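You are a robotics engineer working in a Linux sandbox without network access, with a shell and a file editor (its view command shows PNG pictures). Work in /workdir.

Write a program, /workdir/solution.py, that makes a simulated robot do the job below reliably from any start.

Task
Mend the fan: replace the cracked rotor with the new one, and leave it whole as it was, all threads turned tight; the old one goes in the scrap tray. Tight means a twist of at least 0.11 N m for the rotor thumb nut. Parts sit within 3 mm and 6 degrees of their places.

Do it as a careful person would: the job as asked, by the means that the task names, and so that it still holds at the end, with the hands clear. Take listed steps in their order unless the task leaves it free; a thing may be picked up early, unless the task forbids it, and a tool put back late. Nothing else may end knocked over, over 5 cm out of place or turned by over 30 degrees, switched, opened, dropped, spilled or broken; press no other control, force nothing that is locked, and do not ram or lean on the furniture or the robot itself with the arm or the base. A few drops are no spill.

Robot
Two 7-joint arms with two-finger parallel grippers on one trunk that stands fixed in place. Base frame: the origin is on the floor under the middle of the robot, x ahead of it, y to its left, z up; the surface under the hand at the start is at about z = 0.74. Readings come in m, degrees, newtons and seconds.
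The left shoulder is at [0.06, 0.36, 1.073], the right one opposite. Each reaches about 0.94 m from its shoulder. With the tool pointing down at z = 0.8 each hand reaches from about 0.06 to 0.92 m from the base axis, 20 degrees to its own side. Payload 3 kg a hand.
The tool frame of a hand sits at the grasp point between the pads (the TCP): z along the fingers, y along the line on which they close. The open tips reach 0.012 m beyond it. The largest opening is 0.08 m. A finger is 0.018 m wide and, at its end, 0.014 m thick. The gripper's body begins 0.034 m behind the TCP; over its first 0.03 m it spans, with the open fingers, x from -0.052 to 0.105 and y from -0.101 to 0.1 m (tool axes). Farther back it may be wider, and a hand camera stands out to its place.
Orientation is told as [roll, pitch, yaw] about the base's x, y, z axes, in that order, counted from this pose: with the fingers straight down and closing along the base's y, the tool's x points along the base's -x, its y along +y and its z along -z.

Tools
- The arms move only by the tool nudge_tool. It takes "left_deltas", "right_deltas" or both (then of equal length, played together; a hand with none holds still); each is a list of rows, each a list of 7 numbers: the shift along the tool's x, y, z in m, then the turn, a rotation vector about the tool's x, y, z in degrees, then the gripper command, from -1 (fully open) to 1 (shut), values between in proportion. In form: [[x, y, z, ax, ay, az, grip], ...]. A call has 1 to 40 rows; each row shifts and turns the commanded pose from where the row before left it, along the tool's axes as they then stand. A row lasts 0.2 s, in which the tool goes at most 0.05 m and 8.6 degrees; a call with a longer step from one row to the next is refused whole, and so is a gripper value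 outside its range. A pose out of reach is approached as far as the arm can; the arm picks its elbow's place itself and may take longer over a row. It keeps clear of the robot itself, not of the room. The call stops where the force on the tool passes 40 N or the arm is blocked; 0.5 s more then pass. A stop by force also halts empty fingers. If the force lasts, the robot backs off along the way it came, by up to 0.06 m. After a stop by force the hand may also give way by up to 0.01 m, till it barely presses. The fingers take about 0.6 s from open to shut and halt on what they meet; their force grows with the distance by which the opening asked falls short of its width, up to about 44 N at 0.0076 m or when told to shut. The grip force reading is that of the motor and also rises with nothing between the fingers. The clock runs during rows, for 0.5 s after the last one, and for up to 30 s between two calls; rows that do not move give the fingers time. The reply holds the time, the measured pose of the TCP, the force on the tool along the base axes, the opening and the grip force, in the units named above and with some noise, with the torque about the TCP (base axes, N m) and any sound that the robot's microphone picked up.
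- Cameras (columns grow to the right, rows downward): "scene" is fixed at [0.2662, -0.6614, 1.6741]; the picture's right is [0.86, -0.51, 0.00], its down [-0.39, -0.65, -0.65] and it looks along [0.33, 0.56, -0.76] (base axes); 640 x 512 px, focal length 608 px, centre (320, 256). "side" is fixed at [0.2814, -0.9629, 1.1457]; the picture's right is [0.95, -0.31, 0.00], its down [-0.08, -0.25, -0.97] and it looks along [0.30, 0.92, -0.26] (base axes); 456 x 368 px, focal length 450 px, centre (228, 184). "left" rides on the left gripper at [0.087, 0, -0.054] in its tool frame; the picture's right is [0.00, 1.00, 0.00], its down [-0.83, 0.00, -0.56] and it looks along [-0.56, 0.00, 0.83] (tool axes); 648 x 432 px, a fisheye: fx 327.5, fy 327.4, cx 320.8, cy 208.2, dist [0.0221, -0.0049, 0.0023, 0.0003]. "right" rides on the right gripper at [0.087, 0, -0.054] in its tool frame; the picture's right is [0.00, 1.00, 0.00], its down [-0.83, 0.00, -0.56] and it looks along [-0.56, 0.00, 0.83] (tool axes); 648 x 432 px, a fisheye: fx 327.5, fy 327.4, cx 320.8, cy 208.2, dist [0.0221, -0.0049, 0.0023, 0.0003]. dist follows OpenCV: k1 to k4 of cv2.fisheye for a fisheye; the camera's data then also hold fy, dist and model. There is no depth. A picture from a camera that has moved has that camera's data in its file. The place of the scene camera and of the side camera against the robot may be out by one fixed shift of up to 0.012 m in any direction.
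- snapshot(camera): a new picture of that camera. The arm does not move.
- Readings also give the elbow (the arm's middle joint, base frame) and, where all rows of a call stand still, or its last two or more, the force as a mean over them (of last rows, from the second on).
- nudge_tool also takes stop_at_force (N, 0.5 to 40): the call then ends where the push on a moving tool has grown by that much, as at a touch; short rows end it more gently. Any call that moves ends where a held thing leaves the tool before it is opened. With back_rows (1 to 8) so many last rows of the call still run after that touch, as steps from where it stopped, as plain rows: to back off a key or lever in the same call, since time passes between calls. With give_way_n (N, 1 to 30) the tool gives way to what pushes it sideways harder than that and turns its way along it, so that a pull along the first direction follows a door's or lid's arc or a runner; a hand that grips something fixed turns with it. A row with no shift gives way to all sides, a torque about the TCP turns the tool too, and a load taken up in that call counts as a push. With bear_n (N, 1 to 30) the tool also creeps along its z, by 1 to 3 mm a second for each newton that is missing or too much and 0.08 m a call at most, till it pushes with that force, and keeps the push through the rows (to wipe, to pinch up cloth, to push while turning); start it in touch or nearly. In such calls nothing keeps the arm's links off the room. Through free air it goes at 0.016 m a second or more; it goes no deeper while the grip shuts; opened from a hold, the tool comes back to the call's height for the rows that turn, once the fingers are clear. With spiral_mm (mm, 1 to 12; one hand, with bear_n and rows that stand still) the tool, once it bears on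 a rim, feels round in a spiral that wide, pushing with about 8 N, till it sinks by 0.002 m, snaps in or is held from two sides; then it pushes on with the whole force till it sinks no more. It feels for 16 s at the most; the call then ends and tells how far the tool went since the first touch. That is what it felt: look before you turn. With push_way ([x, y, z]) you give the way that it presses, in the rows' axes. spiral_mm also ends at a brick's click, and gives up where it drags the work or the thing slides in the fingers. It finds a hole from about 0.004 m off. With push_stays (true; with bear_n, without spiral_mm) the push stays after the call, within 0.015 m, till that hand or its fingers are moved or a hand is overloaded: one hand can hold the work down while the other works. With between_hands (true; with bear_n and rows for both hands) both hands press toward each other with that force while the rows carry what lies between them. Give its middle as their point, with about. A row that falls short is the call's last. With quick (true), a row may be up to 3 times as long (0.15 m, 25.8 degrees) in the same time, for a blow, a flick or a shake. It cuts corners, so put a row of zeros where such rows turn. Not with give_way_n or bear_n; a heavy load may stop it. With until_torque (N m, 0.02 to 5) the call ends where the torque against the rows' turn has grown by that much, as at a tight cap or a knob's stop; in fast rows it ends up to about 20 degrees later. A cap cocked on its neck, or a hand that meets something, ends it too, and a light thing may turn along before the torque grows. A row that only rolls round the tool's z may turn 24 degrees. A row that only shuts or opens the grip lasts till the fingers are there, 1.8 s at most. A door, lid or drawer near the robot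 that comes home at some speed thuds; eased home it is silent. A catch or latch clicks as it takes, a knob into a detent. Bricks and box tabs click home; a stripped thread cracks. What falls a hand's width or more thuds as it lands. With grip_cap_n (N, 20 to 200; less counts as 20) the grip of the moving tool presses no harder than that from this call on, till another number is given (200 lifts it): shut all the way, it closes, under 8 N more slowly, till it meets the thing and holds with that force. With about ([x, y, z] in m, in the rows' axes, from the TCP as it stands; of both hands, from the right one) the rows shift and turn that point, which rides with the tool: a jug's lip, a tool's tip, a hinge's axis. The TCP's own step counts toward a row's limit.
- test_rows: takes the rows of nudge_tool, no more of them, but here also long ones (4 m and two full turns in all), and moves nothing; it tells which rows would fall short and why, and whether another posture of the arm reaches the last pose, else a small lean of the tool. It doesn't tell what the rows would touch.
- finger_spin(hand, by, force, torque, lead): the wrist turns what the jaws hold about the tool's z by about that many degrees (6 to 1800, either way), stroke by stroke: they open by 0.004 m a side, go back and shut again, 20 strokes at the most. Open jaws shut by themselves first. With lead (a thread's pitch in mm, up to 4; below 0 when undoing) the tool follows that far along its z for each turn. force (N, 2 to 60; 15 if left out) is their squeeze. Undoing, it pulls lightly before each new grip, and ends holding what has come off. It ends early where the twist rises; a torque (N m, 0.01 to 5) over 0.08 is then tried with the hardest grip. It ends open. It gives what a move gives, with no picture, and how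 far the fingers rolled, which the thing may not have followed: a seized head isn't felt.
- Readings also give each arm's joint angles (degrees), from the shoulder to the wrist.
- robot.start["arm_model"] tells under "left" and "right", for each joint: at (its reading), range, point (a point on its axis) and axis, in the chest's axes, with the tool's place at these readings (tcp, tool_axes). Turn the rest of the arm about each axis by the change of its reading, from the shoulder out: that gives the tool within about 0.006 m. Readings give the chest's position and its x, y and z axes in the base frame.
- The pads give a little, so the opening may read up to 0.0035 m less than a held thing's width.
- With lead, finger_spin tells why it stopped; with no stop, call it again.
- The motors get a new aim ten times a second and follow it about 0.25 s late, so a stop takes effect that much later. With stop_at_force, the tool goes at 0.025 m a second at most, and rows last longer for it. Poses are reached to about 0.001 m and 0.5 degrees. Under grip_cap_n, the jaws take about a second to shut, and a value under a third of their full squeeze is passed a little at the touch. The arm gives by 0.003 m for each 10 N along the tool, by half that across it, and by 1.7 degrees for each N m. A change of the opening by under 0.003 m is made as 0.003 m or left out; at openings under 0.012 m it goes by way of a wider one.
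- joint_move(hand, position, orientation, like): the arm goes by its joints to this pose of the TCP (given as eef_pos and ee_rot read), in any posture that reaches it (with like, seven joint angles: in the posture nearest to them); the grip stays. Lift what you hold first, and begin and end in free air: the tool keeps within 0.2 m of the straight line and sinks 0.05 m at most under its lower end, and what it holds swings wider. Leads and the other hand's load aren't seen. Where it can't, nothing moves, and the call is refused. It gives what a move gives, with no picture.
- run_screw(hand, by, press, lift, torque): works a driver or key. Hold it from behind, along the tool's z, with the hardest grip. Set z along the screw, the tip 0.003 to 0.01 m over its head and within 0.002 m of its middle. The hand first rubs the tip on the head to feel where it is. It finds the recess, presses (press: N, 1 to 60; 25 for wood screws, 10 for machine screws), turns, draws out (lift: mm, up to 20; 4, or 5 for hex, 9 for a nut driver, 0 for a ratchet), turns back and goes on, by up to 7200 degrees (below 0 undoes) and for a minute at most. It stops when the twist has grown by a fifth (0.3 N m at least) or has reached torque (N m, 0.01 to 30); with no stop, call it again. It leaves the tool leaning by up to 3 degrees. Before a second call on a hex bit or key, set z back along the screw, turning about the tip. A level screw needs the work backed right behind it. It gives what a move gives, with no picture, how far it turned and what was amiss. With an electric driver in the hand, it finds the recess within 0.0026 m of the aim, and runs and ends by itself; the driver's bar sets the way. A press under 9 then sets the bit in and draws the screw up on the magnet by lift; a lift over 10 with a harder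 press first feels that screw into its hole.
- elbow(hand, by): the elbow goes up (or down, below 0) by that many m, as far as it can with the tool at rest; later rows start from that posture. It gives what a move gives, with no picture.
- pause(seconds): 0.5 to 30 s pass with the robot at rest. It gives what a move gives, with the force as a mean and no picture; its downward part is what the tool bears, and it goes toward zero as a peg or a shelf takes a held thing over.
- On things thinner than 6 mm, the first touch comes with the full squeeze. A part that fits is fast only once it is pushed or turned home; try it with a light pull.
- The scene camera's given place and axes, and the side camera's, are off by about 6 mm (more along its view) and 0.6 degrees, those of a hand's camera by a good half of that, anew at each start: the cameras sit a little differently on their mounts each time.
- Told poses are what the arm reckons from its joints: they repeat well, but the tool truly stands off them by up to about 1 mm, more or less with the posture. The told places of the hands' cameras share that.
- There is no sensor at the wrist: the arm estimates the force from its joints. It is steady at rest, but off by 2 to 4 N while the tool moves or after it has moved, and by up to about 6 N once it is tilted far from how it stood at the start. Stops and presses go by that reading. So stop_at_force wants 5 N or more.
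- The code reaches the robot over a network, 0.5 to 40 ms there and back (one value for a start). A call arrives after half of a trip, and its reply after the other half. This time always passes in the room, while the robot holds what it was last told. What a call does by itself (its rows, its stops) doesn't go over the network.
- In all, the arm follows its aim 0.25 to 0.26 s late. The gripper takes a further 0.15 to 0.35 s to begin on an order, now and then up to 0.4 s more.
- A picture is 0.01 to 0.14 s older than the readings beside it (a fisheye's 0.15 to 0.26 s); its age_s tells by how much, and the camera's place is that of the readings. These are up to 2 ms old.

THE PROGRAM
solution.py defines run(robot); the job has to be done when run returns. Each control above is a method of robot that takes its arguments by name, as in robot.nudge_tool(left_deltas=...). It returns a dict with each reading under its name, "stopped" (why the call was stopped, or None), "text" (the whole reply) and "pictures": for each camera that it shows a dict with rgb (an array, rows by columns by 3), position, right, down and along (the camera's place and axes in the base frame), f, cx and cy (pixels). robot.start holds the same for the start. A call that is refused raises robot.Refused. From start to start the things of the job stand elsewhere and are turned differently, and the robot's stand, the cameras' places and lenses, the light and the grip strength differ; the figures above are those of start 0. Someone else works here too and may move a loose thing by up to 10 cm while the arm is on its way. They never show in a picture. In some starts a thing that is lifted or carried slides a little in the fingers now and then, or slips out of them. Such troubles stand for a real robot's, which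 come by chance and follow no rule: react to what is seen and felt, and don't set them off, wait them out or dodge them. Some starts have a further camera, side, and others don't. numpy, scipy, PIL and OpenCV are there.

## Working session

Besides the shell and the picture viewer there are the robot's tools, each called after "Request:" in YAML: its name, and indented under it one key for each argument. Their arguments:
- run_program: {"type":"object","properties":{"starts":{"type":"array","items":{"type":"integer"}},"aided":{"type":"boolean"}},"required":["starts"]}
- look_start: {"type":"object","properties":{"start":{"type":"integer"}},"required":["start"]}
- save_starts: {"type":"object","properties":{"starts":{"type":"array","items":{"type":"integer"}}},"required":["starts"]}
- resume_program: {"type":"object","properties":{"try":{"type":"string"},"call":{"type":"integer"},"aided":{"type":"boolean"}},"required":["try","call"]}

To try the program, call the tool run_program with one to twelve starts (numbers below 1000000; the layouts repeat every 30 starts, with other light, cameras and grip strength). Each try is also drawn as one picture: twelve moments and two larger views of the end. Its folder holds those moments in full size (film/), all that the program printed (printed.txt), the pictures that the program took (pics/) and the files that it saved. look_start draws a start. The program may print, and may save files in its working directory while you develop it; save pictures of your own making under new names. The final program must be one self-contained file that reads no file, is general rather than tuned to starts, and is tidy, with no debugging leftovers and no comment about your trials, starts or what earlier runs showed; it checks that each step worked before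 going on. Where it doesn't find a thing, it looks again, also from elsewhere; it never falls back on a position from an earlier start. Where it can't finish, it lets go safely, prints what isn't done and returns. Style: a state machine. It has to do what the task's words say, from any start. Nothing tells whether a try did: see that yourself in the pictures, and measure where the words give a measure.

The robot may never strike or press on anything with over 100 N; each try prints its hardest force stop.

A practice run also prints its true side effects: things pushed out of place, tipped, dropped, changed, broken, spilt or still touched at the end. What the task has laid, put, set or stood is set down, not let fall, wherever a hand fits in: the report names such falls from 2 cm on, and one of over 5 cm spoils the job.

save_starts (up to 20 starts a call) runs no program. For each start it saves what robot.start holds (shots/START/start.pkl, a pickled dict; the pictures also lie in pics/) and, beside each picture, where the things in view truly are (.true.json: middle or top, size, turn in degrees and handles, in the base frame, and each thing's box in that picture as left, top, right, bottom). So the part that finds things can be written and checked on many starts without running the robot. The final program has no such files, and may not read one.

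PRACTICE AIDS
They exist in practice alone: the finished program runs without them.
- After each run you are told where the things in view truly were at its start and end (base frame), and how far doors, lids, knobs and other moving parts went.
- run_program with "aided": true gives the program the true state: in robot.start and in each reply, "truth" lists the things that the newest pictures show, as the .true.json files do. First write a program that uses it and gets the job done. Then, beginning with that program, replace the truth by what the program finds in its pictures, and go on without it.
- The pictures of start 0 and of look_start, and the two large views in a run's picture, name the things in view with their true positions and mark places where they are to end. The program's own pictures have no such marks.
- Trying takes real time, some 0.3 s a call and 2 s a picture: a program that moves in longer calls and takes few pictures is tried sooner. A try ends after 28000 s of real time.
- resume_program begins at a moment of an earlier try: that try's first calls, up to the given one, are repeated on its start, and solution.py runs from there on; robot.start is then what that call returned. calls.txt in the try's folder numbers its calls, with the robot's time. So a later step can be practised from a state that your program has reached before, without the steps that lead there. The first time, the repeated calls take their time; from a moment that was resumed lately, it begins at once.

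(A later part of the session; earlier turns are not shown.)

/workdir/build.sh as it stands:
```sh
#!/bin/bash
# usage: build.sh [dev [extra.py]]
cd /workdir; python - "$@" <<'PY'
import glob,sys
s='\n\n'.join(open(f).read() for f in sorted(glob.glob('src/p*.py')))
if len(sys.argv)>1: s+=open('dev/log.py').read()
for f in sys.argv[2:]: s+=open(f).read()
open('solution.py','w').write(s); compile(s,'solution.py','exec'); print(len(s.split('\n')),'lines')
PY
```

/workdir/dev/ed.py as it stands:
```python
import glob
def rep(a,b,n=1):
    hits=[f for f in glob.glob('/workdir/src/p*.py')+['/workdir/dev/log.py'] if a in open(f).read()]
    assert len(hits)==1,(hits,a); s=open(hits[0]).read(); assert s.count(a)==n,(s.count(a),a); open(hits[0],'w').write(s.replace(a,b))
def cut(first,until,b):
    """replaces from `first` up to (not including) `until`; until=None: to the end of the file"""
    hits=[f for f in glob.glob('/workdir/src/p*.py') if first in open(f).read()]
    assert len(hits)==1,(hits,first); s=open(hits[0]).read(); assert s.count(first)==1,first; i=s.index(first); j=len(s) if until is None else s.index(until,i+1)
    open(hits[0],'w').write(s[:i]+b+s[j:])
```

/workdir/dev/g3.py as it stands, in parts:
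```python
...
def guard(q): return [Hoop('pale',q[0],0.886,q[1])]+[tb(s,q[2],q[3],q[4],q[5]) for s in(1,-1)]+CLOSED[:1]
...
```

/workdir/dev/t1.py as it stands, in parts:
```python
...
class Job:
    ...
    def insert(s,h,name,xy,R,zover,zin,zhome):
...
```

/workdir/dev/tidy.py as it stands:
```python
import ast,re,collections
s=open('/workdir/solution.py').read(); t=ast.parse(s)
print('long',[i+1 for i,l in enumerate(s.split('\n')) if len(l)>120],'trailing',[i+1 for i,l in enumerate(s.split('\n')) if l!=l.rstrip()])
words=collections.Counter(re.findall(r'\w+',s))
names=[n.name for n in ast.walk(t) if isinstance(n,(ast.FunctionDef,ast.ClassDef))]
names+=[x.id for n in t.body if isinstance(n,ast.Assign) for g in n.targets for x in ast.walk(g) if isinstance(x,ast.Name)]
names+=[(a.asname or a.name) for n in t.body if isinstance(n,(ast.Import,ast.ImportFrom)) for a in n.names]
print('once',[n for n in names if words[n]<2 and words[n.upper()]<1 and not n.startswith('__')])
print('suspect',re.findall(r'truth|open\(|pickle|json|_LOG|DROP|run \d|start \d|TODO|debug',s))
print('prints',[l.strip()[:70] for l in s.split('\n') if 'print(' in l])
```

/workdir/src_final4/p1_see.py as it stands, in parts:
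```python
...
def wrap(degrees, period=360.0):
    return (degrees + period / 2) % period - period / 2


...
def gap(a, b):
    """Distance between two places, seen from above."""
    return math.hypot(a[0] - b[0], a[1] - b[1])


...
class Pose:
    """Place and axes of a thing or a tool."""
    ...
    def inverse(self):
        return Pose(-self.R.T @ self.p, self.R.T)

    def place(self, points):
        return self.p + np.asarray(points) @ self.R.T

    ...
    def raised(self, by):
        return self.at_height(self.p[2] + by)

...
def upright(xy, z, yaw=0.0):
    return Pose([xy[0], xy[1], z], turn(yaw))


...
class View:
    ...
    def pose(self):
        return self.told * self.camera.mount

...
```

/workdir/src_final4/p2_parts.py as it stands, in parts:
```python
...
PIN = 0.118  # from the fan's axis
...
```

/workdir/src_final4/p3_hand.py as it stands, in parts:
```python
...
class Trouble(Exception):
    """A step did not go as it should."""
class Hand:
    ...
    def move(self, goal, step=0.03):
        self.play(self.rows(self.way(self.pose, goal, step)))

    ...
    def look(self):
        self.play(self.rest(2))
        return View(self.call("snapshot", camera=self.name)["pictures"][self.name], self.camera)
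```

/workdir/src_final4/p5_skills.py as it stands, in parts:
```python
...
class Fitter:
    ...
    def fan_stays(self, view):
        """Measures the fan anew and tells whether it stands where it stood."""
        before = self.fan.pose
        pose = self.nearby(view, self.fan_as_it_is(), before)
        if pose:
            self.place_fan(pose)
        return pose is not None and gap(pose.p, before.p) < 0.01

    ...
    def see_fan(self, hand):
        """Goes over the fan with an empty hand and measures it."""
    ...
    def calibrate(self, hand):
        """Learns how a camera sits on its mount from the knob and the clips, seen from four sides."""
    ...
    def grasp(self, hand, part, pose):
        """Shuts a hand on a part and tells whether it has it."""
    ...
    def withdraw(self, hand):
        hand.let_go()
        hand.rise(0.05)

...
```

```bash
cd /workdir && cat > /tmp/e6.py <<'E'
import sys; sys.path.insert(0,'/workdir/dev')
from ed import rep,cut
rep('''    CHECK = "check the work"
''','''    TURN_BACK = "turn the fan back as it stood"
    CHECK = "check the work"
''')
rep('''        self.snapped = []  # clips that are home again
''','''        self.stand = None  # how the fan stood before the work
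        self.snapped = []  # clips that are home again
''')
rep('''            self.calibrate(hand)
        for thing''','''            self.calibrate(hand)
        self.stand = self.fan.pose
        for thing''')
rep('''    def check_seat(self, view, part):''','''    def turn_back(self):
        """Undoes, by the knob, what tightening the nut has done to the fan's heading and place."""
        hand = self.guard.hand
        for attempt in range(4):
            self.see_fan(hand)
            now = self.fan.pose
            goal = self.stand if gap(self.stand.p, now.p) < 0.012 else Pose(now.p, self.stand.R)
            off = wrap(goal.yaw - now.yaw)
            if gap(goal.p, now.p) + PIN * abs(math.radians(off)) < 0.002 or attempt > 1 and abs(off) < 5:
                return
            if self.grasp(hand, self.guard, self.guard.pose.raised(self.guard.grasp + 0.0015)):
                goal = goal * upright((0, 0), 0, math.copysign(0.5, off))  # the arm gives by that much
                hand.move(goal * now.inverse() * hand.pose, 0.001)
                self.withdraw(hand)
        raise Trouble("the fan doesn't follow the hand")

    def check_seat(self, view, part):''')
E
python /tmp/e6.py && ./build.sh && python dev/tidy.py | head -3 && ./build.sh dev; grep -n "def make_guard" -A10 src/p2_parts.py
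```

```text
1790 lines
long [] trailing []
once []
suspect []
1876 lines
92:def make_guard():
93-    shape = [Hoop("pale", 0.1, 0.0043, 0.003), tab(1, 0, 0.004), tab(-1, 0, 0.004)] + KNOB
94-    blocks = [(0, 0, 0.104, 0, 0.045), (0, 0, 0.022, 0, 0.058), (0, PIN, 0.017, 0, 0.004), (0, -PIN, 0.017, 0, 0.004)]
95-    return Part("guard", shape, blocks, period=180, least=0.25, grasp=0.059, width=0.042,
96-                seat=Pose([0, 0, 0]), entry=0.016)
97-
98-
99-def make_clip(hand):
100-    return Part(f"{hand.name} clip", [drum("red", 0.00873, 0, 0.02, 0.0024, 0.0011)], [(0, 0, 0.012, 0, 0.02)],
101-                grasp=0.016, width=0.017, seat=upright((0, hand.side * PIN), 0.004, -90 * hand.side), entry=0.012,
102-                hand=hand)
```

Request:
run_program:
  starts: [114,120,208,96]
  aided: true

```text
start 114: the program ran to its end; ended at 1103 s after 617 calls; force stops 0; side effects: none; picture: runs/056_start114/film.png
truly, at the start (base frame, m): new rotor middle [0.451, 0.254, 0.757], turned -78.0 degrees; fan guard middle [0.51, 0.0, 0.912], turned -90.0 degrees; rotor thumb nut middle [0.51, 0.0, 0.904], turned -90.0 degrees; guard clip middle [0.51, 0.118, 0.897], turned -90.0 degrees; guard clip middle [0.51, -0.118, 0.897], turned -90.0 degrees; cracked rotor middle [0.51, -0.006, 0.877], turned -90.0 degrees; tfan scrap top [0.498, -0.304, 0.744], turned -73.0 degrees; table fan middle [0.51, 0.0, 0.823], turned -90.0 degrees; leaflet middle [0.813, -0.397, 0.873], turned -84.0 degrees; scrap tray middle [0.498, -0.304, 0.751], turned -73.0 degrees
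truly, at the end (base frame, m): new rotor middle [0.511, -0.006, 0.877], turned -91.0 degrees; fan guard middle [0.511, 0.0, 0.912], turned -91.0 degrees; rotor thumb nut middle [0.511, 0.001, 0.904], turned -94.0 degrees; guard clip middle [0.514, 0.119, 0.897], turned -93.0 degrees; guard clip middle [0.508, -0.117, 0.897], turned -93.0 degrees; cracked rotor middle [0.499, -0.312, 0.761], turned -89.0 degrees; tfan scrap top [0.498, -0.304, 0.744], turned -73.0 degrees; scrap tray middle [0.498, -0.304, 0.751], turned -73.0 degrees; leaflet middle [0.813, -0.397, 0.873], turned -84.0 degrees
The fan is mended.
calls 617 pics 139 t 1103.2 cpu 58

start 120: the program ran to its end; ended at 1040 s after 550 calls; force stops 0; side effects: none; picture: runs/056_start120/film.png
truly, at the start (base frame, m): new rotor middle [0.675, 0.339, 0.757], turned -151.0 degrees; fan guard middle [0.51, 0.05, 0.912], turned -90.0 degrees; rotor thumb nut middle [0.51, 0.05, 0.904], turned -90.0 degrees; guard clip middle [0.51, 0.168, 0.897], turned -90.0 degrees; guard clip middle [0.51, -0.068, 0.897], turned -90.0 degrees; cracked rotor middle [0.51, 0.044, 0.877], turned -90.0 degrees; tfan scrap top [0.465, -0.232, 0.744], turned -119.0 degrees; scrap tray middle [0.465, -0.232, 0.751], turned -119.0 degrees; table fan middle [0.51, 0.05, 0.823], turned -90.0 degrees; leaflet middle [0.798, -0.358, 0.873], turned -93.0 degrees
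truly, at the end (base frame, m): new rotor middle [0.511, 0.045, 0.877], turned -90.0 degrees; fan guard middle [0.511, 0.051, 0.912], turned -90.0 degrees; rotor thumb nut middle [0.511, 0.051, 0.904], turned -137.0 degrees; guard clip middle [0.512, 0.169, 0.897], turned -91.0 degrees; guard clip middle [0.51, -0.067, 0.897], turned -91.0 degrees; cracked rotor middle [0.467, -0.24, 0.761], turned -90.0 degrees; tfan scrap top [0.465, -0.232, 0.744], turned -119.0 degrees; scrap tray middle [0.465, -0.232, 0.751], turned -119.0 degrees; leaflet middle [0.798, -0.358, 0.873], turned -93.0 degrees
The fan is mended.
calls 550 pics 126 t 1040.0 cpu 55

start 208: the program ran to its end; ended at 1072 s after 584 calls; force stops 0; side effects: none; picture: runs/056_start208/film.png
truly, at the start (base frame, m): new rotor middle [0.733, 0.352, 0.757], turned 145.0 degrees; fan guard middle [0.76, 0.0, 0.912], turned -90.0 degrees; rotor thumb nut middle [0.76, 0.0, 0.904], turned -90.0 degrees; guard clip middle [0.76, 0.118, 0.897], turned -90.0 degrees; guard clip middle [0.76, -0.118, 0.897], turned -90.0 degrees; cracked rotor middle [0.76, -0.006, 0.877], turned -90.0 degrees; tfan scrap top [0.734, -0.315, 0.744], turned -92.0 degrees
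truly, at the end (base frame, m): new rotor middle [0.755, 0.004, 0.877], turned 149.0 degrees; fan guard middle [0.76, 0.0, 0.912], turned -91.0 degrees; rotor thumb nut middle [0.76, 0.0, 0.904], turned -88.0 degrees; guard clip middle [0.763, 0.118, 0.897], turned -92.0 degrees; guard clip middle [0.757, -0.117, 0.897], turned -91.0 degrees; cracked rotor middle [0.733, -0.321, 0.761], turned -86.0 degrees; tfan scrap top [0.734, -0.315, 0.744], turned -92.0 degrees; scrap tray middle [0.734, -0.315, 0.751], turned -92.0 degrees
The fan is mended.
calls 584 pics 130 t 1071.8 cpu 54

start 96: the program ran to its end; ended at 1136 s after 623 calls; force stops 0; side effects: none; picture: runs/056_start96/film.png
truly, at the start (base frame, m): new rotor middle [0.659, 0.387, 0.757], turned -171.0 degrees; fan guard middle [0.51, 0.1, 0.912], turned -90.0 degrees; rotor thumb nut middle [0.51, 0.1, 0.904], turned -90.0 degrees; guard clip middle [0.51, 0.218, 0.897], turned -90.0 degrees; guard clip middle [0.51, -0.018, 0.897], turned -90.0 degrees; cracked rotor middle [0.51, 0.094, 0.877], turned -90.0 degrees; tfan scrap top [0.461, -0.164, 0.744], turned -81.0 degrees; leaflet middle [0.814, -0.173, 0.873], turned -94.0 degrees; table fan middle [0.51, 0.1, 0.823], turned -90.0 degrees; scrap tray middle [0.461, -0.164, 0.751], turned -81.0 degrees
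truly, at the end (base frame, m): new rotor middle [0.505, 0.104, 0.877], turned 148.0 degrees; fan guard middle [0.511, 0.1, 0.912], turned -91.0 degrees; rotor thumb nut middle [0.511, 0.101, 0.904], turned -92.0 degrees; guard clip middle [0.514, 0.219, 0.897], turned -94.0 degrees; guard clip middle [0.508, -0.017, 0.897], turned -92.0 degrees; cracked rotor middle [0.46, -0.172, 0.761], turned -90.0 degrees; tfan scrap top [0.461, -0.164, 0.744], turned -81.0 degrees; scrap tray middle [0.461, -0.164, 0.751], turned -81.0 degrees; leaflet middle [0.814, -0.173, 0.873], turned -94.0 degrees
Trouble trying to lay the cracked rotor in the scrap tray: the right hand has lost its hold.
The fan is mended.
calls 623 pics 145 t 1136.1 cpu 61
```

```bash
cd /workdir && for s in 114 96; do sed -n '/^#turn_back/,/^#check/p' runs/056_start$s/log.txt | grep -E "nearby table|^>   t.*w 0.04[0-9]* |TROUBLE" | sed -E 's/ +/ /g' | cut -c1-130 | uniq -f3 | head -16; echo; done
```

```text
> t 1066.9 l [0.514, 0.0007, 0.9435] [-0.1, 0.1, -3.9] F [-1.4, -1.4, -0.8] Mz 0.15 w 0.0421 j7 39.6
> t 1067.9 l [0.514, 0.0007, 0.9435] [-0.1, 0.1, -3.9] F [-1.3, -1.5, -0.8] Mz 0.17 w 0.0421 j7 39.6
> t 1069.3 l [0.5114, 0.0006, 0.9437] [0.1, -0.1, 0.5] F [-0.4, 2.2, -1.9] Mz -0.26 w 0.0421 j7 44.2
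> t 1070.2 l [0.5113, 0.0006, 0.9437] [0.1, -0.1, 0.5] F [-0.7, 2.5, -1.8] Mz -0.21 w 0.0421 j7 44.2
> t 1082.2 l [0.5119, 0.0005, 0.9436] [-0.3, 0.0, -1.9] F [-1.9, 0.8, 0.3] Mz 0.2 w 0.0421 j7 41.4
> t 1083.1 l [0.5119, 0.0005, 0.9436] [-0.3, 0.0, -1.9] F [-1.7, 0.3, -0.8] Mz 0.12 w 0.0421 j7 41.3
> t 1084.3 l [0.5099, 0.0005, 0.9437] [-0.3, -0.1, 0.5] F [-0.5, 3.2, 0.1] Mz -0.28 w 0.0421 j7 43.9
> t 1085.3 l [0.5099, 0.0004, 0.9437] [-0.3, -0.1, 0.5] F [-0.7, 3.0, 0.1] Mz -0.24 w 0.0421 j7 43.9

> t 1096.9 l [0.5122, 0.1009, 0.9439] [0.1, 0.0, -5.3] F [1.8, -1.3, -0.2] Mz -0.06 w 0.0421 j7 27.6
> t 1097.8 l [0.5122, 0.1009, 0.9439] [0.1, 0.0, -5.2] F [1.0, -2.1, 0.7] Mz -0.1 w 0.0421 j7 27.6
> t 1098.8 l [0.5105, 0.1003, 0.9438] [0.1, 0.0, -1.0] F [1.5, -1.2, 0.7] Mz -0.61 w 0.0421 j7 31.9
> t 1099.8 l [0.5105, 0.1003, 0.9438] [0.1, 0.0, -1.0] F [1.7, -1.4, 0.3] Mz -0.64 w 0.0421 j7 31.9
> t 1114.4 l [0.5117, 0.1003, 0.943] [0.0, 0.1, -2.6] F [2.1, -1.5, 0.6] Mz -0.31 w 0.0421 j7 30.1
> t 1115.4 l [0.5117, 0.1002, 0.943] [0.0, 0.1, -2.6] F [2.1, -1.4, 0.7] Mz -0.25 w 0.0421 j7 30.1
> t 1116.4 l [0.5107, 0.1002, 0.9432] [0.0, 0.0, -0.8] F [1.9, -1.4, 0.0] Mz -0.68 w 0.0421 j7 31.9
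> t 1117.3 l [0.5107, 0.1002, 0.9432] [0.0, 0.0, -0.8] F [2.0, -1.5, -0.1] Mz -0.73 w 0.0421 j7 31.9
```

```bash
cd /workdir && cat > /tmp/e7.py <<'E'
import sys; sys.path.insert(0,'/workdir/dev')
from ed import rep,cut
rep('''math.copysign(0.5, off))  # the arm gives by that much''','''math.copysign(2, off))  # arm, pads and pins give by that much''')
E
python /tmp/e7.py && ./build.sh && python dev/tidy.py | head -3 && cp solution.py dev/clean_057.py && rm -rf src_final5 && cp -r src src_final5 && md5sum solution.py
```

```text
1790 lines
long [] trailing []
once []
suspect []
8e4856804d70ab181ec6d9fd94d647dd  solution.py
```

Request:
run_program:
  starts: [121,122,123,124,125,126,127,128,129,130,131,132]

```text
start 121: the program ran to its end; ended at 1091 s after 602 calls; force stops 0; side effects: none; picture: runs/057_start121/film.png
truly, at the start (base frame, m): new rotor middle [0.69, 0.393, 0.757], turned -14.0 degrees; fan guard middle [0.56, 0.05, 0.912], turned -90.0 degrees; rotor thumb nut middle [0.56, 0.05, 0.904], turned -90.0 degrees; guard clip middle [0.56, 0.168, 0.897], turned -90.0 degrees; guard clip middle [0.56, -0.068, 0.897], turned -90.0 degrees; cracked rotor middle [0.56, 0.044, 0.877], turned -90.0 degrees; tfan scrap top [0.578, -0.269, 0.744], turned -88.0 degrees; table fan middle [0.56, 0.05, 0.823], turned -90.0 degrees; scrap tray middle [0.578, -0.269, 0.751], turned -88.0 degrees
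truly, at the end (base frame, m): new rotor middle [0.568, 0.053, 0.877], turned 27.0 degrees; fan guard middle [0.561, 0.05, 0.912], turned -92.0 degrees; rotor thumb nut middle [0.561, 0.05, 0.904], turned -159.0 degrees; guard clip middle [0.566, 0.168, 0.897], turned -92.0 degrees; guard clip middle [0.557, -0.068, 0.897], turned -92.0 degrees; cracked rotor middle [0.579, -0.277, 0.761], turned -90.0 degrees; tfan scrap top [0.578, -0.269, 0.744], turned -88.0 degrees; scrap tray middle [0.578, -0.269, 0.751], turned -88.0 degrees
The fan is mended.

start 122: the program ran to its end; ended at 1160 s after 653 calls; force stops 0; side effects: none; picture: runs/057_start122/film.png
truly, at the start (base frame, m): new rotor middle [0.69, 0.205, 0.757], turned -117.0 degrees; fan guard middle [0.51, -0.05, 0.912], turned -90.0 degrees; rotor thumb nut middle [0.51, -0.05, 0.904], turned -90.0 degrees; guard clip middle [0.51, 0.068, 0.897], turned -90.0 degrees; guard clip middle [0.51, -0.168, 0.897], turned -90.0 degrees; cracked rotor middle [0.51, -0.057, 0.877], turned -90.0 degrees; tfan scrap top [0.451, -0.356, 0.744], turned -109.0 degrees; scrap tray middle [0.451, -0.356, 0.751], turned -109.0 degrees; table fan middle [0.51, -0.05, 0.823], turned -90.0 degrees
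truly, at the end (base frame, m): new rotor middle [0.512, -0.056, 0.877], turned -89.0 degrees; fan guard middle [0.512, -0.05, 0.912], turned -91.0 degrees; rotor thumb nut middle [0.512, -0.05, 0.904], turned -94.0 degrees; guard clip middle [0.514, 0.068, 0.897], turned 72.0 degrees; guard clip middle [0.509, -0.168, 0.897], turned -92.0 degrees; cracked rotor middle [0.45, -0.362, 0.761], turned -96.0 degrees; tfan scrap top [0.451, -0.356, 0.744], turned -109.0 degrees; scrap tray middle [0.451, -0.356, 0.751], turned -109.0 degrees; leaflet middle [0.818, -0.452, 0.873], turned -88.0 degrees
Trouble trying to pull the clips off: the left hand has lost its hold.
The fan is mended.

start 123: the program ran to its end; ended at 1062 s after 568 calls; force stops 0; side effects: none; picture: runs/057_start123/film.png
truly, at the start (base frame, m): new rotor middle [0.531, 0.314, 0.757], turned 136.0 degrees; fan guard middle [0.51, 0.05, 0.912], turned -90.0 degrees; rotor thumb nut middle [0.51, 0.05, 0.904], turned -90.0 degrees; guard clip middle [0.51, 0.168, 0.897], turned -90.0 degrees; guard clip middle [0.51, -0.068, 0.897], turned -90.0 degrees; cracked rotor middle [0.51, 0.044, 0.877], turned -90.0 degrees; tfan scrap top [0.414, -0.215, 0.744], turned -98.0 degrees; scrap tray middle [0.414, -0.215, 0.751], turned -98.0 degrees; leaflet middle [0.858, -0.296, 0.873], turned -89.0 degrees; table fan middle [0.51, 0.05, 0.823], turned -90.0 degrees
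truly, at the end (base frame, m): new rotor middle [0.505, 0.054, 0.877], turned 148.0 degrees; fan guard middle [0.51, 0.051, 0.912], turned -92.0 degrees; rotor thumb nut middle [0.51, 0.051, 0.904], turned -95.0 degrees; guard clip middle [0.515, 0.169, 0.897], turned -94.0 degrees; guard clip middle [0.505, -0.067, 0.897], turned -115.0 degrees; cracked rotor middle [0.414, -0.223, 0.761], turned -90.0 degrees; tfan scrap top [0.414, -0.215, 0.744], turned -98.0 degrees; scrap tray middle [0.414, -0.215, 0.751], turned -98.0 degrees; leaflet middle [0.858, -0.296, 0.873], turned -89.0 degrees
The fan is mended.

start 124: the program ran to its end; ended at 1349 s after 790 calls; force stops 0; side effects: none; picture: runs/057_start124/film.png
truly, at the start (base frame, m): new rotor middle [0.484, 0.344, 0.757], turned 115.0 degrees; fan guard middle [0.46, 0.05, 0.912], turned -90.0 degrees; rotor thumb nut middle [0.46, 0.05, 0.904], turned -90.0 degrees; guard clip middle [0.46, 0.168, 0.897], turned -90.0 degrees; guard clip middle [0.46, -0.068, 0.897], turned -90.0 degrees; cracked rotor middle [0.46, 0.044, 0.877], turned -90.0 degrees; tfan scrap top [0.52, -0.287, 0.744], turned -89.0 degrees; leaflet middle [0.769, -0.251, 0.873], turned -99.0 degrees; table fan middle [0.46, 0.05, 0.823], turned -90.0 degrees
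truly, at the end (base frame, m): new rotor middle [0.455, 0.054, 0.877], turned 149.0 degrees; fan guard middle [0.461, 0.05, 0.912], turned -90.0 degrees; rotor thumb nut middle [0.461, 0.051, 0.904], turned -133.0 degrees; guard clip middle [0.461, 0.169, 0.897], turned 107.0 degrees; guard clip middle [0.46, -0.067, 0.897], turned -73.0 degrees; cracked rotor middle [0.521, -0.295, 0.761], turned -87.0 degrees; tfan scrap top [0.52, -0.287, 0.744], turned -89.0 degrees; scrap tray middle [0.52, -0.287, 0.751], turned -89.0 degrees; leaflet middle [0.769, -0.251, 0.873], turned -99.0 degrees
Trouble trying to put the new rotor on: the left hand has lost its hold.
Trouble trying to push the clips on: the left hand has lost its hold.
The fan is mended.

start 125: the program ran to its end; ended at 1130 s after 615 calls; force stops 0; side effects: none; picture: runs/057_start125/film.png
truly, at the start (base frame, m): new rotor middle [0.562, 0.337, 0.757], turned -80.0 degrees; fan guard middle [0.56, 0.1, 0.912], turned -90.0 degrees; rotor thumb nut middle [0.56, 0.1, 0.904], turned -90.0 degrees; guard clip middle [0.56, 0.218, 0.897], turned -90.0 degrees; guard clip middle [0.56, -0.018, 0.897], turned -90.0 degrees; cracked rotor middle [0.56, 0.094, 0.877], turned -90.0 degrees; tfan scrap top [0.571, -0.228, 0.744], turned -127.0 degrees; table fan middle [0.56, 0.1, 0.823], turned -90.0 degrees; scrap tray middle [0.571, -0.228, 0.751], turned -127.0 degrees
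truly, at the end (base frame, m): new rotor middle [0.567, 0.103, 0.877], turned 29.0 degrees; fan guard middle [0.561, 0.1, 0.912], turned -91.0 degrees; rotor thumb nut middle [0.561, 0.101, 0.904], turned -96.0 degrees; guard clip middle [0.563, 0.218, 0.897], turned -92.0 degrees; guard clip middle [0.559, -0.017, 0.897], turned -94.0 degrees; cracked rotor middle [0.569, -0.236, 0.761], turned -90.0 degrees; tfan scrap top [0.571, -0.228, 0.744], turned -127.0 degrees; scrap tray middle [0.571, -0.228, 0.751], turned -127.0 degrees; leaflet middle [0.852, -0.294, 0.873], turned -84.0 degrees
The fan is mended.

start 126: the program ran to its end; ended at 1068 s after 589 calls; force stops 0; side effects: none; picture: runs/057_start126/film.png
truly, at the start (base frame, m): new rotor middle [0.659, 0.387, 0.757], turned -171.0 degrees; fan guard middle [0.51, 0.1, 0.912], turned -90.0 degrees; rotor thumb nut middle [0.51, 0.1, 0.904], turned -90.0 degrees; guard clip middle [0.51, 0.218, 0.897], turned -90.0 degrees; guard clip middle [0.51, -0.018, 0.897], turned -90.0 degrees; cracked rotor middle [0.51, 0.093, 0.877], turned -90.0 degrees; tfan scrap top [0.461, -0.164, 0.744], turned -81.0 degrees; leaflet middle [0.814, -0.173, 0.873], turned -94.0 degrees; scrap tray middle [0.461, -0.164, 0.751], turned -81.0 degrees; table fan middle [0.51, 0.1, 0.823], turned -90.0 degrees
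truly, at the end (base frame, m): new rotor middle [0.505, 0.104, 0.877], turned 150.0 degrees; fan guard middle [0.511, 0.101, 0.912], turned -91.0 degrees; rotor thumb nut middle [0.511, 0.101, 0.904], turned -87.0 degrees; guard clip middle [0.512, 0.219, 0.897], turned -90.0 degrees; guard clip middle [0.51, -0.017, 0.897], turned -90.0 degrees; cracked rotor middle [0.463, -0.172, 0.761], turned -89.0 degrees; tfan scrap top [0.461, -0.164, 0.744], turned -81.0 degrees; scrap tray middle [0.461, -0.164, 0.751], turned -81.0 degrees; leaflet middle [0.814, -0.173, 0.873], turned -94.0 degrees
The fan is mended.

start 127: the program ran to its end; ended at 1100 s after 616 calls; force stops 0; side effects: none; picture: runs/057_start127/film.png
truly, at the start (base frame, m): new rotor middle [0.506, 0.23, 0.757], turned 102.0 degrees; fan guard middle [0.46, -0.05, 0.912], turned -90.0 degrees; rotor thumb nut middle [0.46, -0.05, 0.904], turned -90.0 degrees; guard clip middle [0.46, 0.068, 0.897], turned -90.0 degrees; guard clip middle [0.46, -0.168, 0.897], turned -90.0 degrees; cracked rotor middle [0.46, -0.056, 0.877], turned -90.0 degrees; tfan scrap top [0.457, -0.361, 0.744], turned -125.0 degrees; leaflet middle [0.746, -0.357, 0.873], turned -93.0 degrees; table fan middle [0.46, -0.05, 0.823], turned -90.0 degrees; scrap tray middle [0.457, -0.361, 0.751], turned -125.0 degrees
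truly, at the end (base frame, m): new rotor middle [0.456, -0.047, 0.877], turned 149.0 degrees; fan guard middle [0.461, -0.049, 0.912], turned -90.0 degrees; rotor thumb nut middle [0.461, -0.049, 0.904], turned -109.0 degrees; guard clip middle [0.463, 0.069, 0.897], turned -90.0 degrees; guard clip middle [0.46, -0.167, 0.897], turned -91.0 degrees; cracked rotor middle [0.457, -0.365, 0.761], turned -90.0 degrees; tfan scrap top [0.457, -0.361, 0.744], turned -125.0 degrees; scrap tray middle [0.457, -0.361, 0.751], turned -125.0 degrees; leaflet middle [0.746, -0.357, 0.873], turned -93.0 degrees
The fan is mended.

start 128: the program ran to its end; ended at 1087 s after 590 calls; force stops 0; side effects: none; picture: runs/057_start128/film.png
truly, at the start (base frame, m): new rotor middle [0.494, 0.391, 0.757], turned -11.0 degrees; fan guard middle [0.46, 0.1, 0.912], turned -90.0 degrees; rotor thumb nut middle [0.46, 0.1, 0.904], turned -90.0 degrees; guard clip middle [0.46, 0.218, 0.897], turned -90.0 degrees; guard clip middle [0.46, -0.018, 0.897], turned -90.0 degrees; cracked rotor middle [0.46, 0.094, 0.877], turned -90.0 degrees; tfan scrap top [0.513, -0.212, 0.744], turned -110.0 degrees; leaflet middle [0.765, -0.108, 0.873], turned -88.0 degrees
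truly, at the end (base frame, m): new rotor middle [0.466, 0.103, 0.877], turned 30.0 degrees; fan guard middle [0.46, 0.1, 0.912], turned -89.0 degrees; rotor thumb nut middle [0.46, 0.1, 0.904], turned -99.0 degrees; guard clip middle [0.459, 0.218, 0.897], turned -90.0 degrees; guard clip middle [0.46, -0.018, 0.897], turned -89.0 degrees; cracked rotor middle [0.514, -0.222, 0.761], turned -89.0 degrees; tfan scrap top [0.513, -0.212, 0.744], turned -110.0 degrees; scrap tray middle [0.513, -0.212, 0.751], turned -110.0 degrees
The fan is mended.

start 129: the program ran to its end; ended at 1129 s after 645 calls; force stops 0; side effects: none; picture: runs/057_start129/film.png
truly, at the start (base frame, m): new rotor middle [0.468, 0.464, 0.757], turned -137.0 degrees; fan guard middle [0.46, 0.1, 0.912], turned -90.0 degrees; rotor thumb nut middle [0.46, 0.1, 0.904], turned -90.0 degrees; guard clip middle [0.46, 0.218, 0.897], turned -90.0 degrees; guard clip middle [0.46, -0.018, 0.897], turned -90.0 degrees; cracked rotor middle [0.46, 0.093, 0.877], turned -90.0 degrees; tfan scrap top [0.39, -0.176, 0.744], turned -86.0 degrees; table fan middle [0.46, 0.1, 0.823], turned -90.0 degrees; leaflet middle [0.74, -0.21, 0.873], turned -95.0 degrees
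truly, at the end (base frame, m): new rotor middle [0.462, 0.095, 0.877], turned -92.0 degrees; fan guard middle [0.462, 0.1, 0.912], turned -92.0 degrees; rotor thumb nut middle [0.462, 0.101, 0.904], turned -100.0 degrees; guard clip middle [0.467, 0.219, 0.897], turned -92.0 degrees; guard clip middle [0.457, -0.017, 0.897], turned -94.0 degrees; cracked rotor middle [0.391, -0.183, 0.761], turned -90.0 degrees; tfan scrap top [0.39, -0.176, 0.744], turned -86.0 degrees; scrap tray middle [0.39, -0.176, 0.751], turned -86.0 degrees; leaflet middle [0.74, -0.21, 0.873], turned -95.0 degrees
The fan is mended.

start 130: the program ran to its end; ended at 1177 s after 659 calls; force stops 0; side effects: none; picture: runs/057_start130/film.png
truly, at the start (base frame, m): new rotor middle [0.688, 0.238, 0.757], turned 107.0 degrees; fan guard middle [0.46, 0.05, 0.912], turned -90.0 degrees; rotor thumb nut middle [0.46, 0.05, 0.904], turned -90.0 degrees; guard clip middle [0.46, 0.168, 0.897], turned -90.0 degrees; guard clip middle [0.46, -0.068, 0.897], turned -90.0 degrees; cracked rotor middle [0.46, 0.043, 0.877], turned -90.0 degrees; tfan scrap top [0.483, -0.287, 0.744], turned -111.0 degrees; leaflet middle [0.779, -0.185, 0.873], turned -99.0 degrees; table fan middle [0.46, 0.05, 0.823], turned -90.0 degrees; scrap tray middle [0.483, -0.287, 0.751], turned -111.0 degrees
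truly, at the end (base frame, m): new rotor middle [0.455, 0.054, 0.877], turned 149.0 degrees; fan guard middle [0.461, 0.05, 0.912], turned -90.0 degrees; rotor thumb nut middle [0.461, 0.051, 0.904], turned -122.0 degrees; guard clip middle [0.461, 0.169, 0.897], turned -118.0 degrees; guard clip middle [0.46, -0.067, 0.897], turned -69.0 degrees; cracked rotor middle [0.482, -0.294, 0.761], turned -91.0 degrees; tfan scrap top [0.483, -0.287, 0.744], turned -111.0 degrees; scrap tray middle [0.483, -0.287, 0.751], turned -111.0 degrees
Trouble trying to put the new rotor on: the left hand has lost its hold.
The fan is mended.

start 131: the program ran to its end; ended at 1182 s after 687 calls; force stops 0; side effects: none; picture: runs/057_start131/film.png
truly, at the start (base frame, m): new rotor middle [0.653, 0.33, 0.757], turned -73.0 degrees; fan guard middle [0.56, 0.0, 0.912], turned -90.0 degrees; rotor thumb nut middle [0.56, 0.0, 0.904], turned -90.0 degrees; guard clip middle [0.56, 0.118, 0.897], turned -90.0 degrees; guard clip middle [0.56, -0.118, 0.897], turned -90.0 degrees; cracked rotor middle [0.56, -0.006, 0.877], turned -90.0 degrees; tfan scrap top [0.57, -0.32, 0.744], turned -111.0 degrees; table fan middle [0.56, 0.0, 0.823], turned -90.0 degrees; scrap tray middle [0.57, -0.32, 0.751], turned -111.0 degrees
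truly, at the end (base frame, m): new rotor middle [0.56, -0.006, 0.877], turned -103.0 degrees; fan guard middle [0.562, 0.001, 0.912], turned -94.0 degrees; rotor thumb nut middle [0.562, 0.001, 0.904], turned -86.0 degrees; guard clip middle [0.57, 0.118, 0.897], turned -170.0 degrees; guard clip middle [0.553, -0.117, 0.897], turned -94.0 degrees; cracked rotor middle [0.57, -0.326, 0.761], turned -87.0 degrees; tfan scrap top [0.57, -0.32, 0.744], turned -111.0 degrees; scrap tray middle [0.57, -0.32, 0.751], turned -111.0 degrees
Trouble trying to push the clips on: the left hand has lost its hold.
The fan is mended.

start 132: the program ran to its end; ended at 1055 s after 579 calls; force stops 0; side effects: none; picture: runs/057_start132/film.png
truly, at the start (base frame, m): new rotor middle [0.549, 0.297, 0.757], turned 127.0 degrees; fan guard middle [0.51, 0.0, 0.912], turned -90.0 degrees; rotor thumb nut middle [0.51, 0.0, 0.904], turned -90.0 degrees; guard clip middle [0.51, 0.118, 0.897], turned -90.0 degrees; guard clip middle [0.51, -0.118, 0.897], turned -90.0 degrees; cracked rotor middle [0.51, -0.007, 0.877], turned -90.0 degrees; tfan scrap top [0.422, -0.33, 0.744], turned -53.0 degrees; leaflet middle [0.775, -0.33, 0.873], turned -87.0 degrees; table fan middle [0.51, 0.0, 0.823], turned -90.0 degrees; scrap tray middle [0.422, -0.33, 0.751], turned -53.0 degrees
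truly, at the end (base frame, m): new rotor middle [0.505, 0.003, 0.877], turned 147.0 degrees; fan guard middle [0.511, 0.0, 0.912], turned -93.0 degrees; rotor thumb nut middle [0.511, 0.0, 0.904], turned -114.0 degrees; guard clip middle [0.518, 0.118, 0.897], turned -93.0 degrees; guard clip middle [0.504, -0.118, 0.897], turned -94.0 degrees; cracked rotor middle [0.423, -0.337, 0.761], turned -90.0 degrees; tfan scrap top [0.422, -0.33, 0.744], turned -53.0 degrees; scrap tray middle [0.422, -0.33, 0.751], turned -53.0 degrees; leaflet middle [0.775, -0.33, 0.873], turned -87.0 degrees
The fan is mended.
```

```bash
cd /workdir && ./build.sh dev
```

```text
1876 lines
```

Request:
run_program:
  starts: [131,132]
  aided: true

```text
start 131: the program ran to its end; ended at 1067 s after 606 calls; force stops 0; side effects: none; picture: runs/058_start131/film.png
truly, at the start (base frame, m): new rotor middle [0.653, 0.33, 0.757], turned -73.0 degrees; fan guard middle [0.56, 0.0, 0.912], turned -90.0 degrees; rotor thumb nut middle [0.56, 0.0, 0.904], turned -90.0 degrees; guard clip middle [0.56, 0.118, 0.897], turned -90.0 degrees; guard clip middle [0.56, -0.118, 0.897], turned -90.0 degrees; cracked rotor middle [0.56, -0.006, 0.877], turned -90.0 degrees; tfan scrap top [0.57, -0.32, 0.744], turned -111.0 degrees; table fan middle [0.56, 0.0, 0.823], turned -90.0 degrees; scrap tray middle [0.57, -0.32, 0.751], turned -111.0 degrees
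truly, at the end (base frame, m): new rotor middle [0.562, -0.006, 0.877], turned -93.0 degrees; fan guard middle [0.562, 0.0, 0.912], turned -93.0 degrees; rotor thumb nut middle [0.562, 0.001, 0.904], turned -114.0 degrees; guard clip middle [0.569, 0.118, 0.897], turned -93.0 degrees; guard clip middle [0.555, -0.117, 0.897], turned -107.0 degrees; cracked rotor middle [0.57, -0.326, 0.761], turned -90.0 degrees; tfan scrap top [0.57, -0.32, 0.744], turned -111.0 degrees; scrap tray middle [0.57, -0.32, 0.751], turned -111.0 degrees
The fan is mended.
calls 606 pics 139 t 1067.0 cpu 51

start 132: the program ran to its end; ended at 1136 s after 685 calls; force stops 0; side effects: none; picture: runs/058_start132/film.png
truly, at the start (base frame, m): new rotor middle [0.549, 0.297, 0.757], turned 127.0 degrees; fan guard middle [0.51, 0.0, 0.912], turned -90.0 degrees; rotor thumb nut middle [0.51, 0.0, 0.904], turned -90.0 degrees; guard clip middle [0.51, 0.118, 0.897], turned -90.0 degrees; guard clip middle [0.51, -0.118, 0.897], turned -90.0 degrees; cracked rotor middle [0.51, -0.007, 0.877], turned -90.0 degrees; tfan scrap top [0.422, -0.33, 0.744], turned -53.0 degrees; leaflet middle [0.775, -0.33, 0.873], turned -87.0 degrees; table fan middle [0.51, 0.0, 0.823], turned -90.0 degrees; scrap tray middle [0.422, -0.33, 0.751], turned -53.0 degrees
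truly, at the end (base frame, m): new rotor middle [0.505, 0.003, 0.877], turned 145.0 degrees; fan guard middle [0.51, -0.001, 0.912], turned -94.0 degrees; rotor thumb nut middle [0.511, 0.0, 0.904], turned -118.0 degrees; guard clip middle [0.52, 0.118, 0.897], turned -94.0 degrees; guard clip middle [0.501, -0.117, 0.897], turned -97.0 degrees; cracked rotor middle [0.422, -0.337, 0.761], turned -91.0 degrees; tfan scrap top [0.422, -0.33, 0.744], turned -53.0 degrees; scrap tray middle [0.422, -0.33, 0.751], turned -53.0 degrees; leaflet middle [0.775, -0.33, 0.873], turned -87.0 degrees
Trouble trying to turn the fan back as it stood: the fan doesn't follow the hand.
The fan is mended.
calls 685 pics 156 t 1135.8 cpu 53
```

```bash
cd /workdir && for s in 131 132; do sed -n '/^#turn_back/,/^#check/p' runs/058_start$s/log.txt | grep -E "nearby (table )?fan|^>   t.*w 0.04[0-9]* |TROUBLE|^!" | sed -E 's/ +/ /g' | cut -c1-120 | head -14; echo; done
```

```text
# nearby fan -> (0.5624 0.0002 0.8830 y-3.3 t0.0) err 0.4 0.2 0.0 y0.7 sup 0.40 pic128
> t 1030.2 l [0.5638, 0.0003, 0.9435] [-0.1, -0.1, -4.3] F [-1.7, -0.8, -1.3] Mz 0.0 w 0.0425 j7 33.8
> t 1031.1 l [0.5638, 0.0003, 0.9433] [-0.1, -0.1, -4.3] F [-1.6, -0.9, -1.4] Mz -0.01 w 0.0425 j7 33.8
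> t 1032.2 l [0.5614, 0.0, 0.9436] [-0.1, -0.3, 0.4] F [1.0, -1.2, 0.2] Mz -0.4 w 0.0422 j7 38.7
> t 1033.2 l [0.5614, 0.0, 0.9436] [-0.1, -0.3, 0.5] F [1.2, -1.3, 0.3] Mz -0.37 w 0.0422 j7 38.7
# nearby fan -> (0.5623 0.0000 0.8830 y-3.2 t0.0) err 0.3 -1.0 0.0 y-0.2 sup 0.43 pic132
> t 1046.5 l [0.5618, -0.0, 0.9437] [0.0, -0.1, -3.8] F [0.2, -1.4, -0.5] Mz 0.03 w 0.0422 j7 34.5
> t 1047.4 l [0.5618, -0.0, 0.9437] [0.0, -0.1, -3.8] F [0.2, -1.2, -0.4] Mz 0.06 w 0.0422 j7 34.5
> t 1048.5 l [0.5598, 0.0003, 0.944] [0.0, -0.3, 0.6] F [1.5, -0.6, -0.3] Mz -0.31 w 0.0422 j7 38.9
> t 1049.5 l [0.5597, 0.0003, 0.944] [0.0, -0.3, 0.6] F [1.3, -0.7, 0.0] Mz -0.28 w 0.0422 j7 39.0
# nearby fan -> (0.5620 0.0001 0.8830 y-3.3 t0.0) err -0.0 -0.9 0.0 y-0.3 sup 0.44 pic136

# nearby fan -> (0.5099 -0.0005 0.8830 y-6.0 t0.0) err -1.1 -0.5 0.0 y-0.0 sup 0.47 pic129
> t 1035.8 l [0.5102, -0.0003, 0.9446] [0.2, 0.2, -4.4] F [0.7, -1.6, 0.8] Mz 0.03 w 0.0419 j7 39.5
> t 1036.8 l [0.5102, -0.0003, 0.9445] [0.1, 0.2, -4.4] F [1.0, -1.8, 0.6] Mz 0.06 w 0.0419 j7 39.5
> t 1037.5 l [0.5098, -0.0002, 0.9446] [0.2, 0.2, 2.7] F [-0.3, -1.0, 1.0] Mz -0.41 w 0.0419 j7 46.4
> t 1038.5 l [0.5098, -0.0002, 0.9446] [0.2, 0.2, 2.7] F [-0.8, -1.5, 1.1] Mz -0.4 w 0.0418 j7 46.4
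# nearby fan -> (0.5105 -0.0004 0.8830 y-5.9 t0.0) err -0.5 -0.4 0.0 y0.1 sup 0.49 pic133
> t 1052.7 l [0.5107, 0.0001, 0.944] [0.0, -0.1, -4.4] F [-0.8, -1.6, 1.2] Mz -0.27 w 0.0421 j7 39.4
> t 1053.6 l [0.5107, 0.0001, 0.944] [0.0, -0.1, -4.4] F [-0.8, -1.6, 1.1] Mz -0.25 w 0.0421 j7 39.4
> t 1054.4 l [0.5095, 0.0001, 0.9441] [0.2, 0.0, 2.4] F [-1.9, -1.8, 2.0] Mz -0.53 w 0.0419 j7 46.0
> t 1055.3 l [0.5095, 0.0001, 0.9441] [0.2, 0.0, 2.4] F [-2.7, -2.1, 2.3] Mz -0.49 w 0.0419 j7 46.1
# nearby fan -> (0.5104 0.0000 0.8830 y-6.0 t0.0) err -0.6 0.0 0.0 y0.0 sup 0.48 pic137
> t 1067.8 l [0.5104, 0.0001, 0.9428] [-0.3, 0.2, -3.8] F [-0.1, -1.2, 1.8] Mz -0.1 w 0.0421 j7 39.4
> t 1068.8 l [0.5104, 0.0001, 0.9428] [-0.3, 0.2, -3.8] F [-0.4, -0.9, 2.0] Mz -0.13 w 0.0421 j7 39.4
> t 1069.6 l [0.5103, 0.0, 0.9431] [-0.2, 0.1, 2.8] F [-0.7, -1.9, 1.5] Mz -0.59 w 0.0419 j7 45.9
```

```bash
cd /workdir && cat > /tmp/e8.py <<'E'
import sys; sys.path.insert(0,'/workdir/dev')
from ed import rep,cut
cut('    def turn_back(self):','    def check_seat(self, view, part):','''    def turn_back(self):
        """Turns the fan by its knob till it faces as it did before the nut was tightened."""
        hand = self.guard.hand
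        self.see_fan(hand)
        if self.grasp(hand, self.guard, self.guard.pose.raised(self.guard.grasp)):
            for _ in range(10):
                if not self.fan_stays(self.look(hand)) or abs(self.swerve) < 0.5:
                    break
                hand.move(hand.pose * upright((0, 0), 0, -np.clip(self.swerve + np.sign(self.swerve), -4, 4)))
            self.withdraw(hand)
        self.see_fan(hand)
        if abs(self.swerve) > 6:
            raise Trouble("the fan doesn't follow the hand")

    @property
    def swerve(self):
        return wrap(self.fan.pose.yaw - self.facing)

''')
rep('''        self.stand = None  # how the fan stood before the work
''','''        self.facing = None  # the fan's yaw before the work
''')
rep('self.stand = self.fan.pose','self.facing = self.fan.pose.yaw')
E
python /tmp/e8.py && ./build.sh && python dev/tidy.py | head -3 && ./build.sh dev
```

```text
1792 lines
long [] trailing []
once []
suspect []
1878 lines
```

Request:
run_program:
  starts: [131,132]
  aided: true

```text
start 131: the program ran to its end; ended at 1043 s after 587 calls; force stops 0; side effects: none; picture: runs/059_start131/film.png
truly, at the start (base frame, m): new rotor middle [0.653, 0.33, 0.757], turned -73.0 degrees; fan guard middle [0.56, 0.0, 0.912], turned -90.0 degrees; rotor thumb nut middle [0.56, 0.0, 0.904], turned -90.0 degrees; guard clip middle [0.56, 0.118, 0.897], turned -90.0 degrees; guard clip middle [0.56, -0.118, 0.897], turned -90.0 degrees; cracked rotor middle [0.56, -0.006, 0.877], turned -90.0 degrees; tfan scrap top [0.57, -0.32, 0.744], turned -111.0 degrees; table fan middle [0.56, 0.0, 0.823], turned -90.0 degrees; scrap tray middle [0.57, -0.32, 0.751], turned -111.0 degrees
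truly, at the end (base frame, m): new rotor middle [0.56, -0.006, 0.877], turned -93.0 degrees; fan guard middle [0.56, 0.0, 0.912], turned -90.0 degrees; rotor thumb nut middle [0.56, 0.001, 0.904], turned -108.0 degrees; guard clip middle [0.56, 0.119, 0.897], turned -89.0 degrees; guard clip middle [0.56, -0.117, 0.897], turned -91.0 degrees; cracked rotor middle [0.57, -0.326, 0.761], turned -90.0 degrees; tfan scrap top [0.57, -0.32, 0.744], turned -111.0 degrees; scrap tray middle [0.57, -0.32, 0.751], turned -111.0 degrees
The fan is mended.
calls 587 pics 136 t 1043.0 cpu 53

start 132: the program ran to its end; ended at 1072 s after 620 calls; force stops 0; side effects: none; picture: runs/059_start132/film.png
truly, at the start (base frame, m): new rotor middle [0.549, 0.297, 0.757], turned 127.0 degrees; fan guard middle [0.51, 0.0, 0.912], turned -90.0 degrees; rotor thumb nut middle [0.51, 0.0, 0.904], turned -90.0 degrees; guard clip middle [0.51, 0.118, 0.897], turned -90.0 degrees; guard clip middle [0.51, -0.118, 0.897], turned -90.0 degrees; cracked rotor middle [0.51, -0.007, 0.877], turned -90.0 degrees; tfan scrap top [0.422, -0.33, 0.744], turned -53.0 degrees; leaflet middle [0.775, -0.33, 0.873], turned -87.0 degrees; table fan middle [0.51, 0.0, 0.823], turned -90.0 degrees; scrap tray middle [0.422, -0.33, 0.751], turned -53.0 degrees
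truly, at the end (base frame, m): new rotor middle [0.505, 0.003, 0.877], turned 150.0 degrees; fan guard middle [0.511, 0.0, 0.912], turned -90.0 degrees; rotor thumb nut middle [0.511, 0.0, 0.904], turned -141.0 degrees; guard clip middle [0.51, 0.118, 0.897], turned -91.0 degrees; guard clip middle [0.511, -0.118, 0.897], turned -91.0 degrees; cracked rotor middle [0.423, -0.337, 0.761], turned -90.0 degrees; tfan scrap top [0.422, -0.33, 0.744], turned -53.0 degrees; scrap tray middle [0.422, -0.33, 0.751], turned -53.0 degrees; leaflet middle [0.775, -0.33, 0.873], turned -87.0 degrees
The fan is mended.
calls 620 pics 146 t 1072.2 cpu 54
```

```bash
cd /workdir && for s in 131 132; do sed -n '/^#turn_back/,/^#check/p' runs/059_start$s/log.txt | grep -E "nearby (table )?fan|^>   t.*w 0.04[0-9]* |TROUBLE|^!" | sed -E 's/ +/ /g; s/^> t [0-9.]* l \[[^]]*\] \[[^,]*,[^,]*, ([^]]*)\].*Mz ([^ ]*) w ([^ ]*).*/h\1,M\2/; s/^# nearby fan -> \([^y]*y([^ ]*) .*y([^ ]*) sup ([^ ]*).*/[fan \1 e\2 s\3]/' | uniq | tr '\n' ' ' | cut -c1-1100; echo; echo; done
```

```text
[fan -3.3 e-0.3 s0.48] h-3.5,M0.06 h-3.5,M0.05 h-3.5,M0.04 [fan -3.1 e-0.1 s0.36] h-0.7,M-0.55 h-0.6,M-0.53 [fan -3.1 e-0.1 s0.38] h3.7,M-0.39 h3.8,M-0.31 [fan -3.1 e-0.1 s0.37] h7.4,M-0.61 h7.4,M-0.6 [fan -3.0 e-0.0 s0.36] h11.5,M-0.39 h11.6,M-0.32 [fan -1.2 e-0.2 s0.34] h13.7,M-0.36 h13.7,M-0.31 [fan 0.3 e0.3 s0.35] h13.7,M-0.31 [fan 0.4 e0.4 s0.45] 


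[fan -3.7 e0.3 s0.47] h-4.1,M0.06 h-4.1,M0.07 h-4.1,M0.1 [fan -3.6 e0.4 s0.39] h-0.8,M-0.61 h-0.8,M-0.6 [fan -2.3 e-0.3 s0.40] h2.1,M-0.5 h2.1,M-0.46 [fan -1.9 e0.1 s0.38] h4.9,M-0.62 h5.0,M-0.57 [fan -1.9 e0.1 s0.38] h7.5,M-0.52 h7.5,M-0.54 [fan -1.8 e0.2 s0.37] h10.4,M-0.48 h10.4,M-0.47 [fan 0.0 e0.0 s0.35] h10.5,M-0.45 [fan 0.1 e0.1 s0.47] 
```

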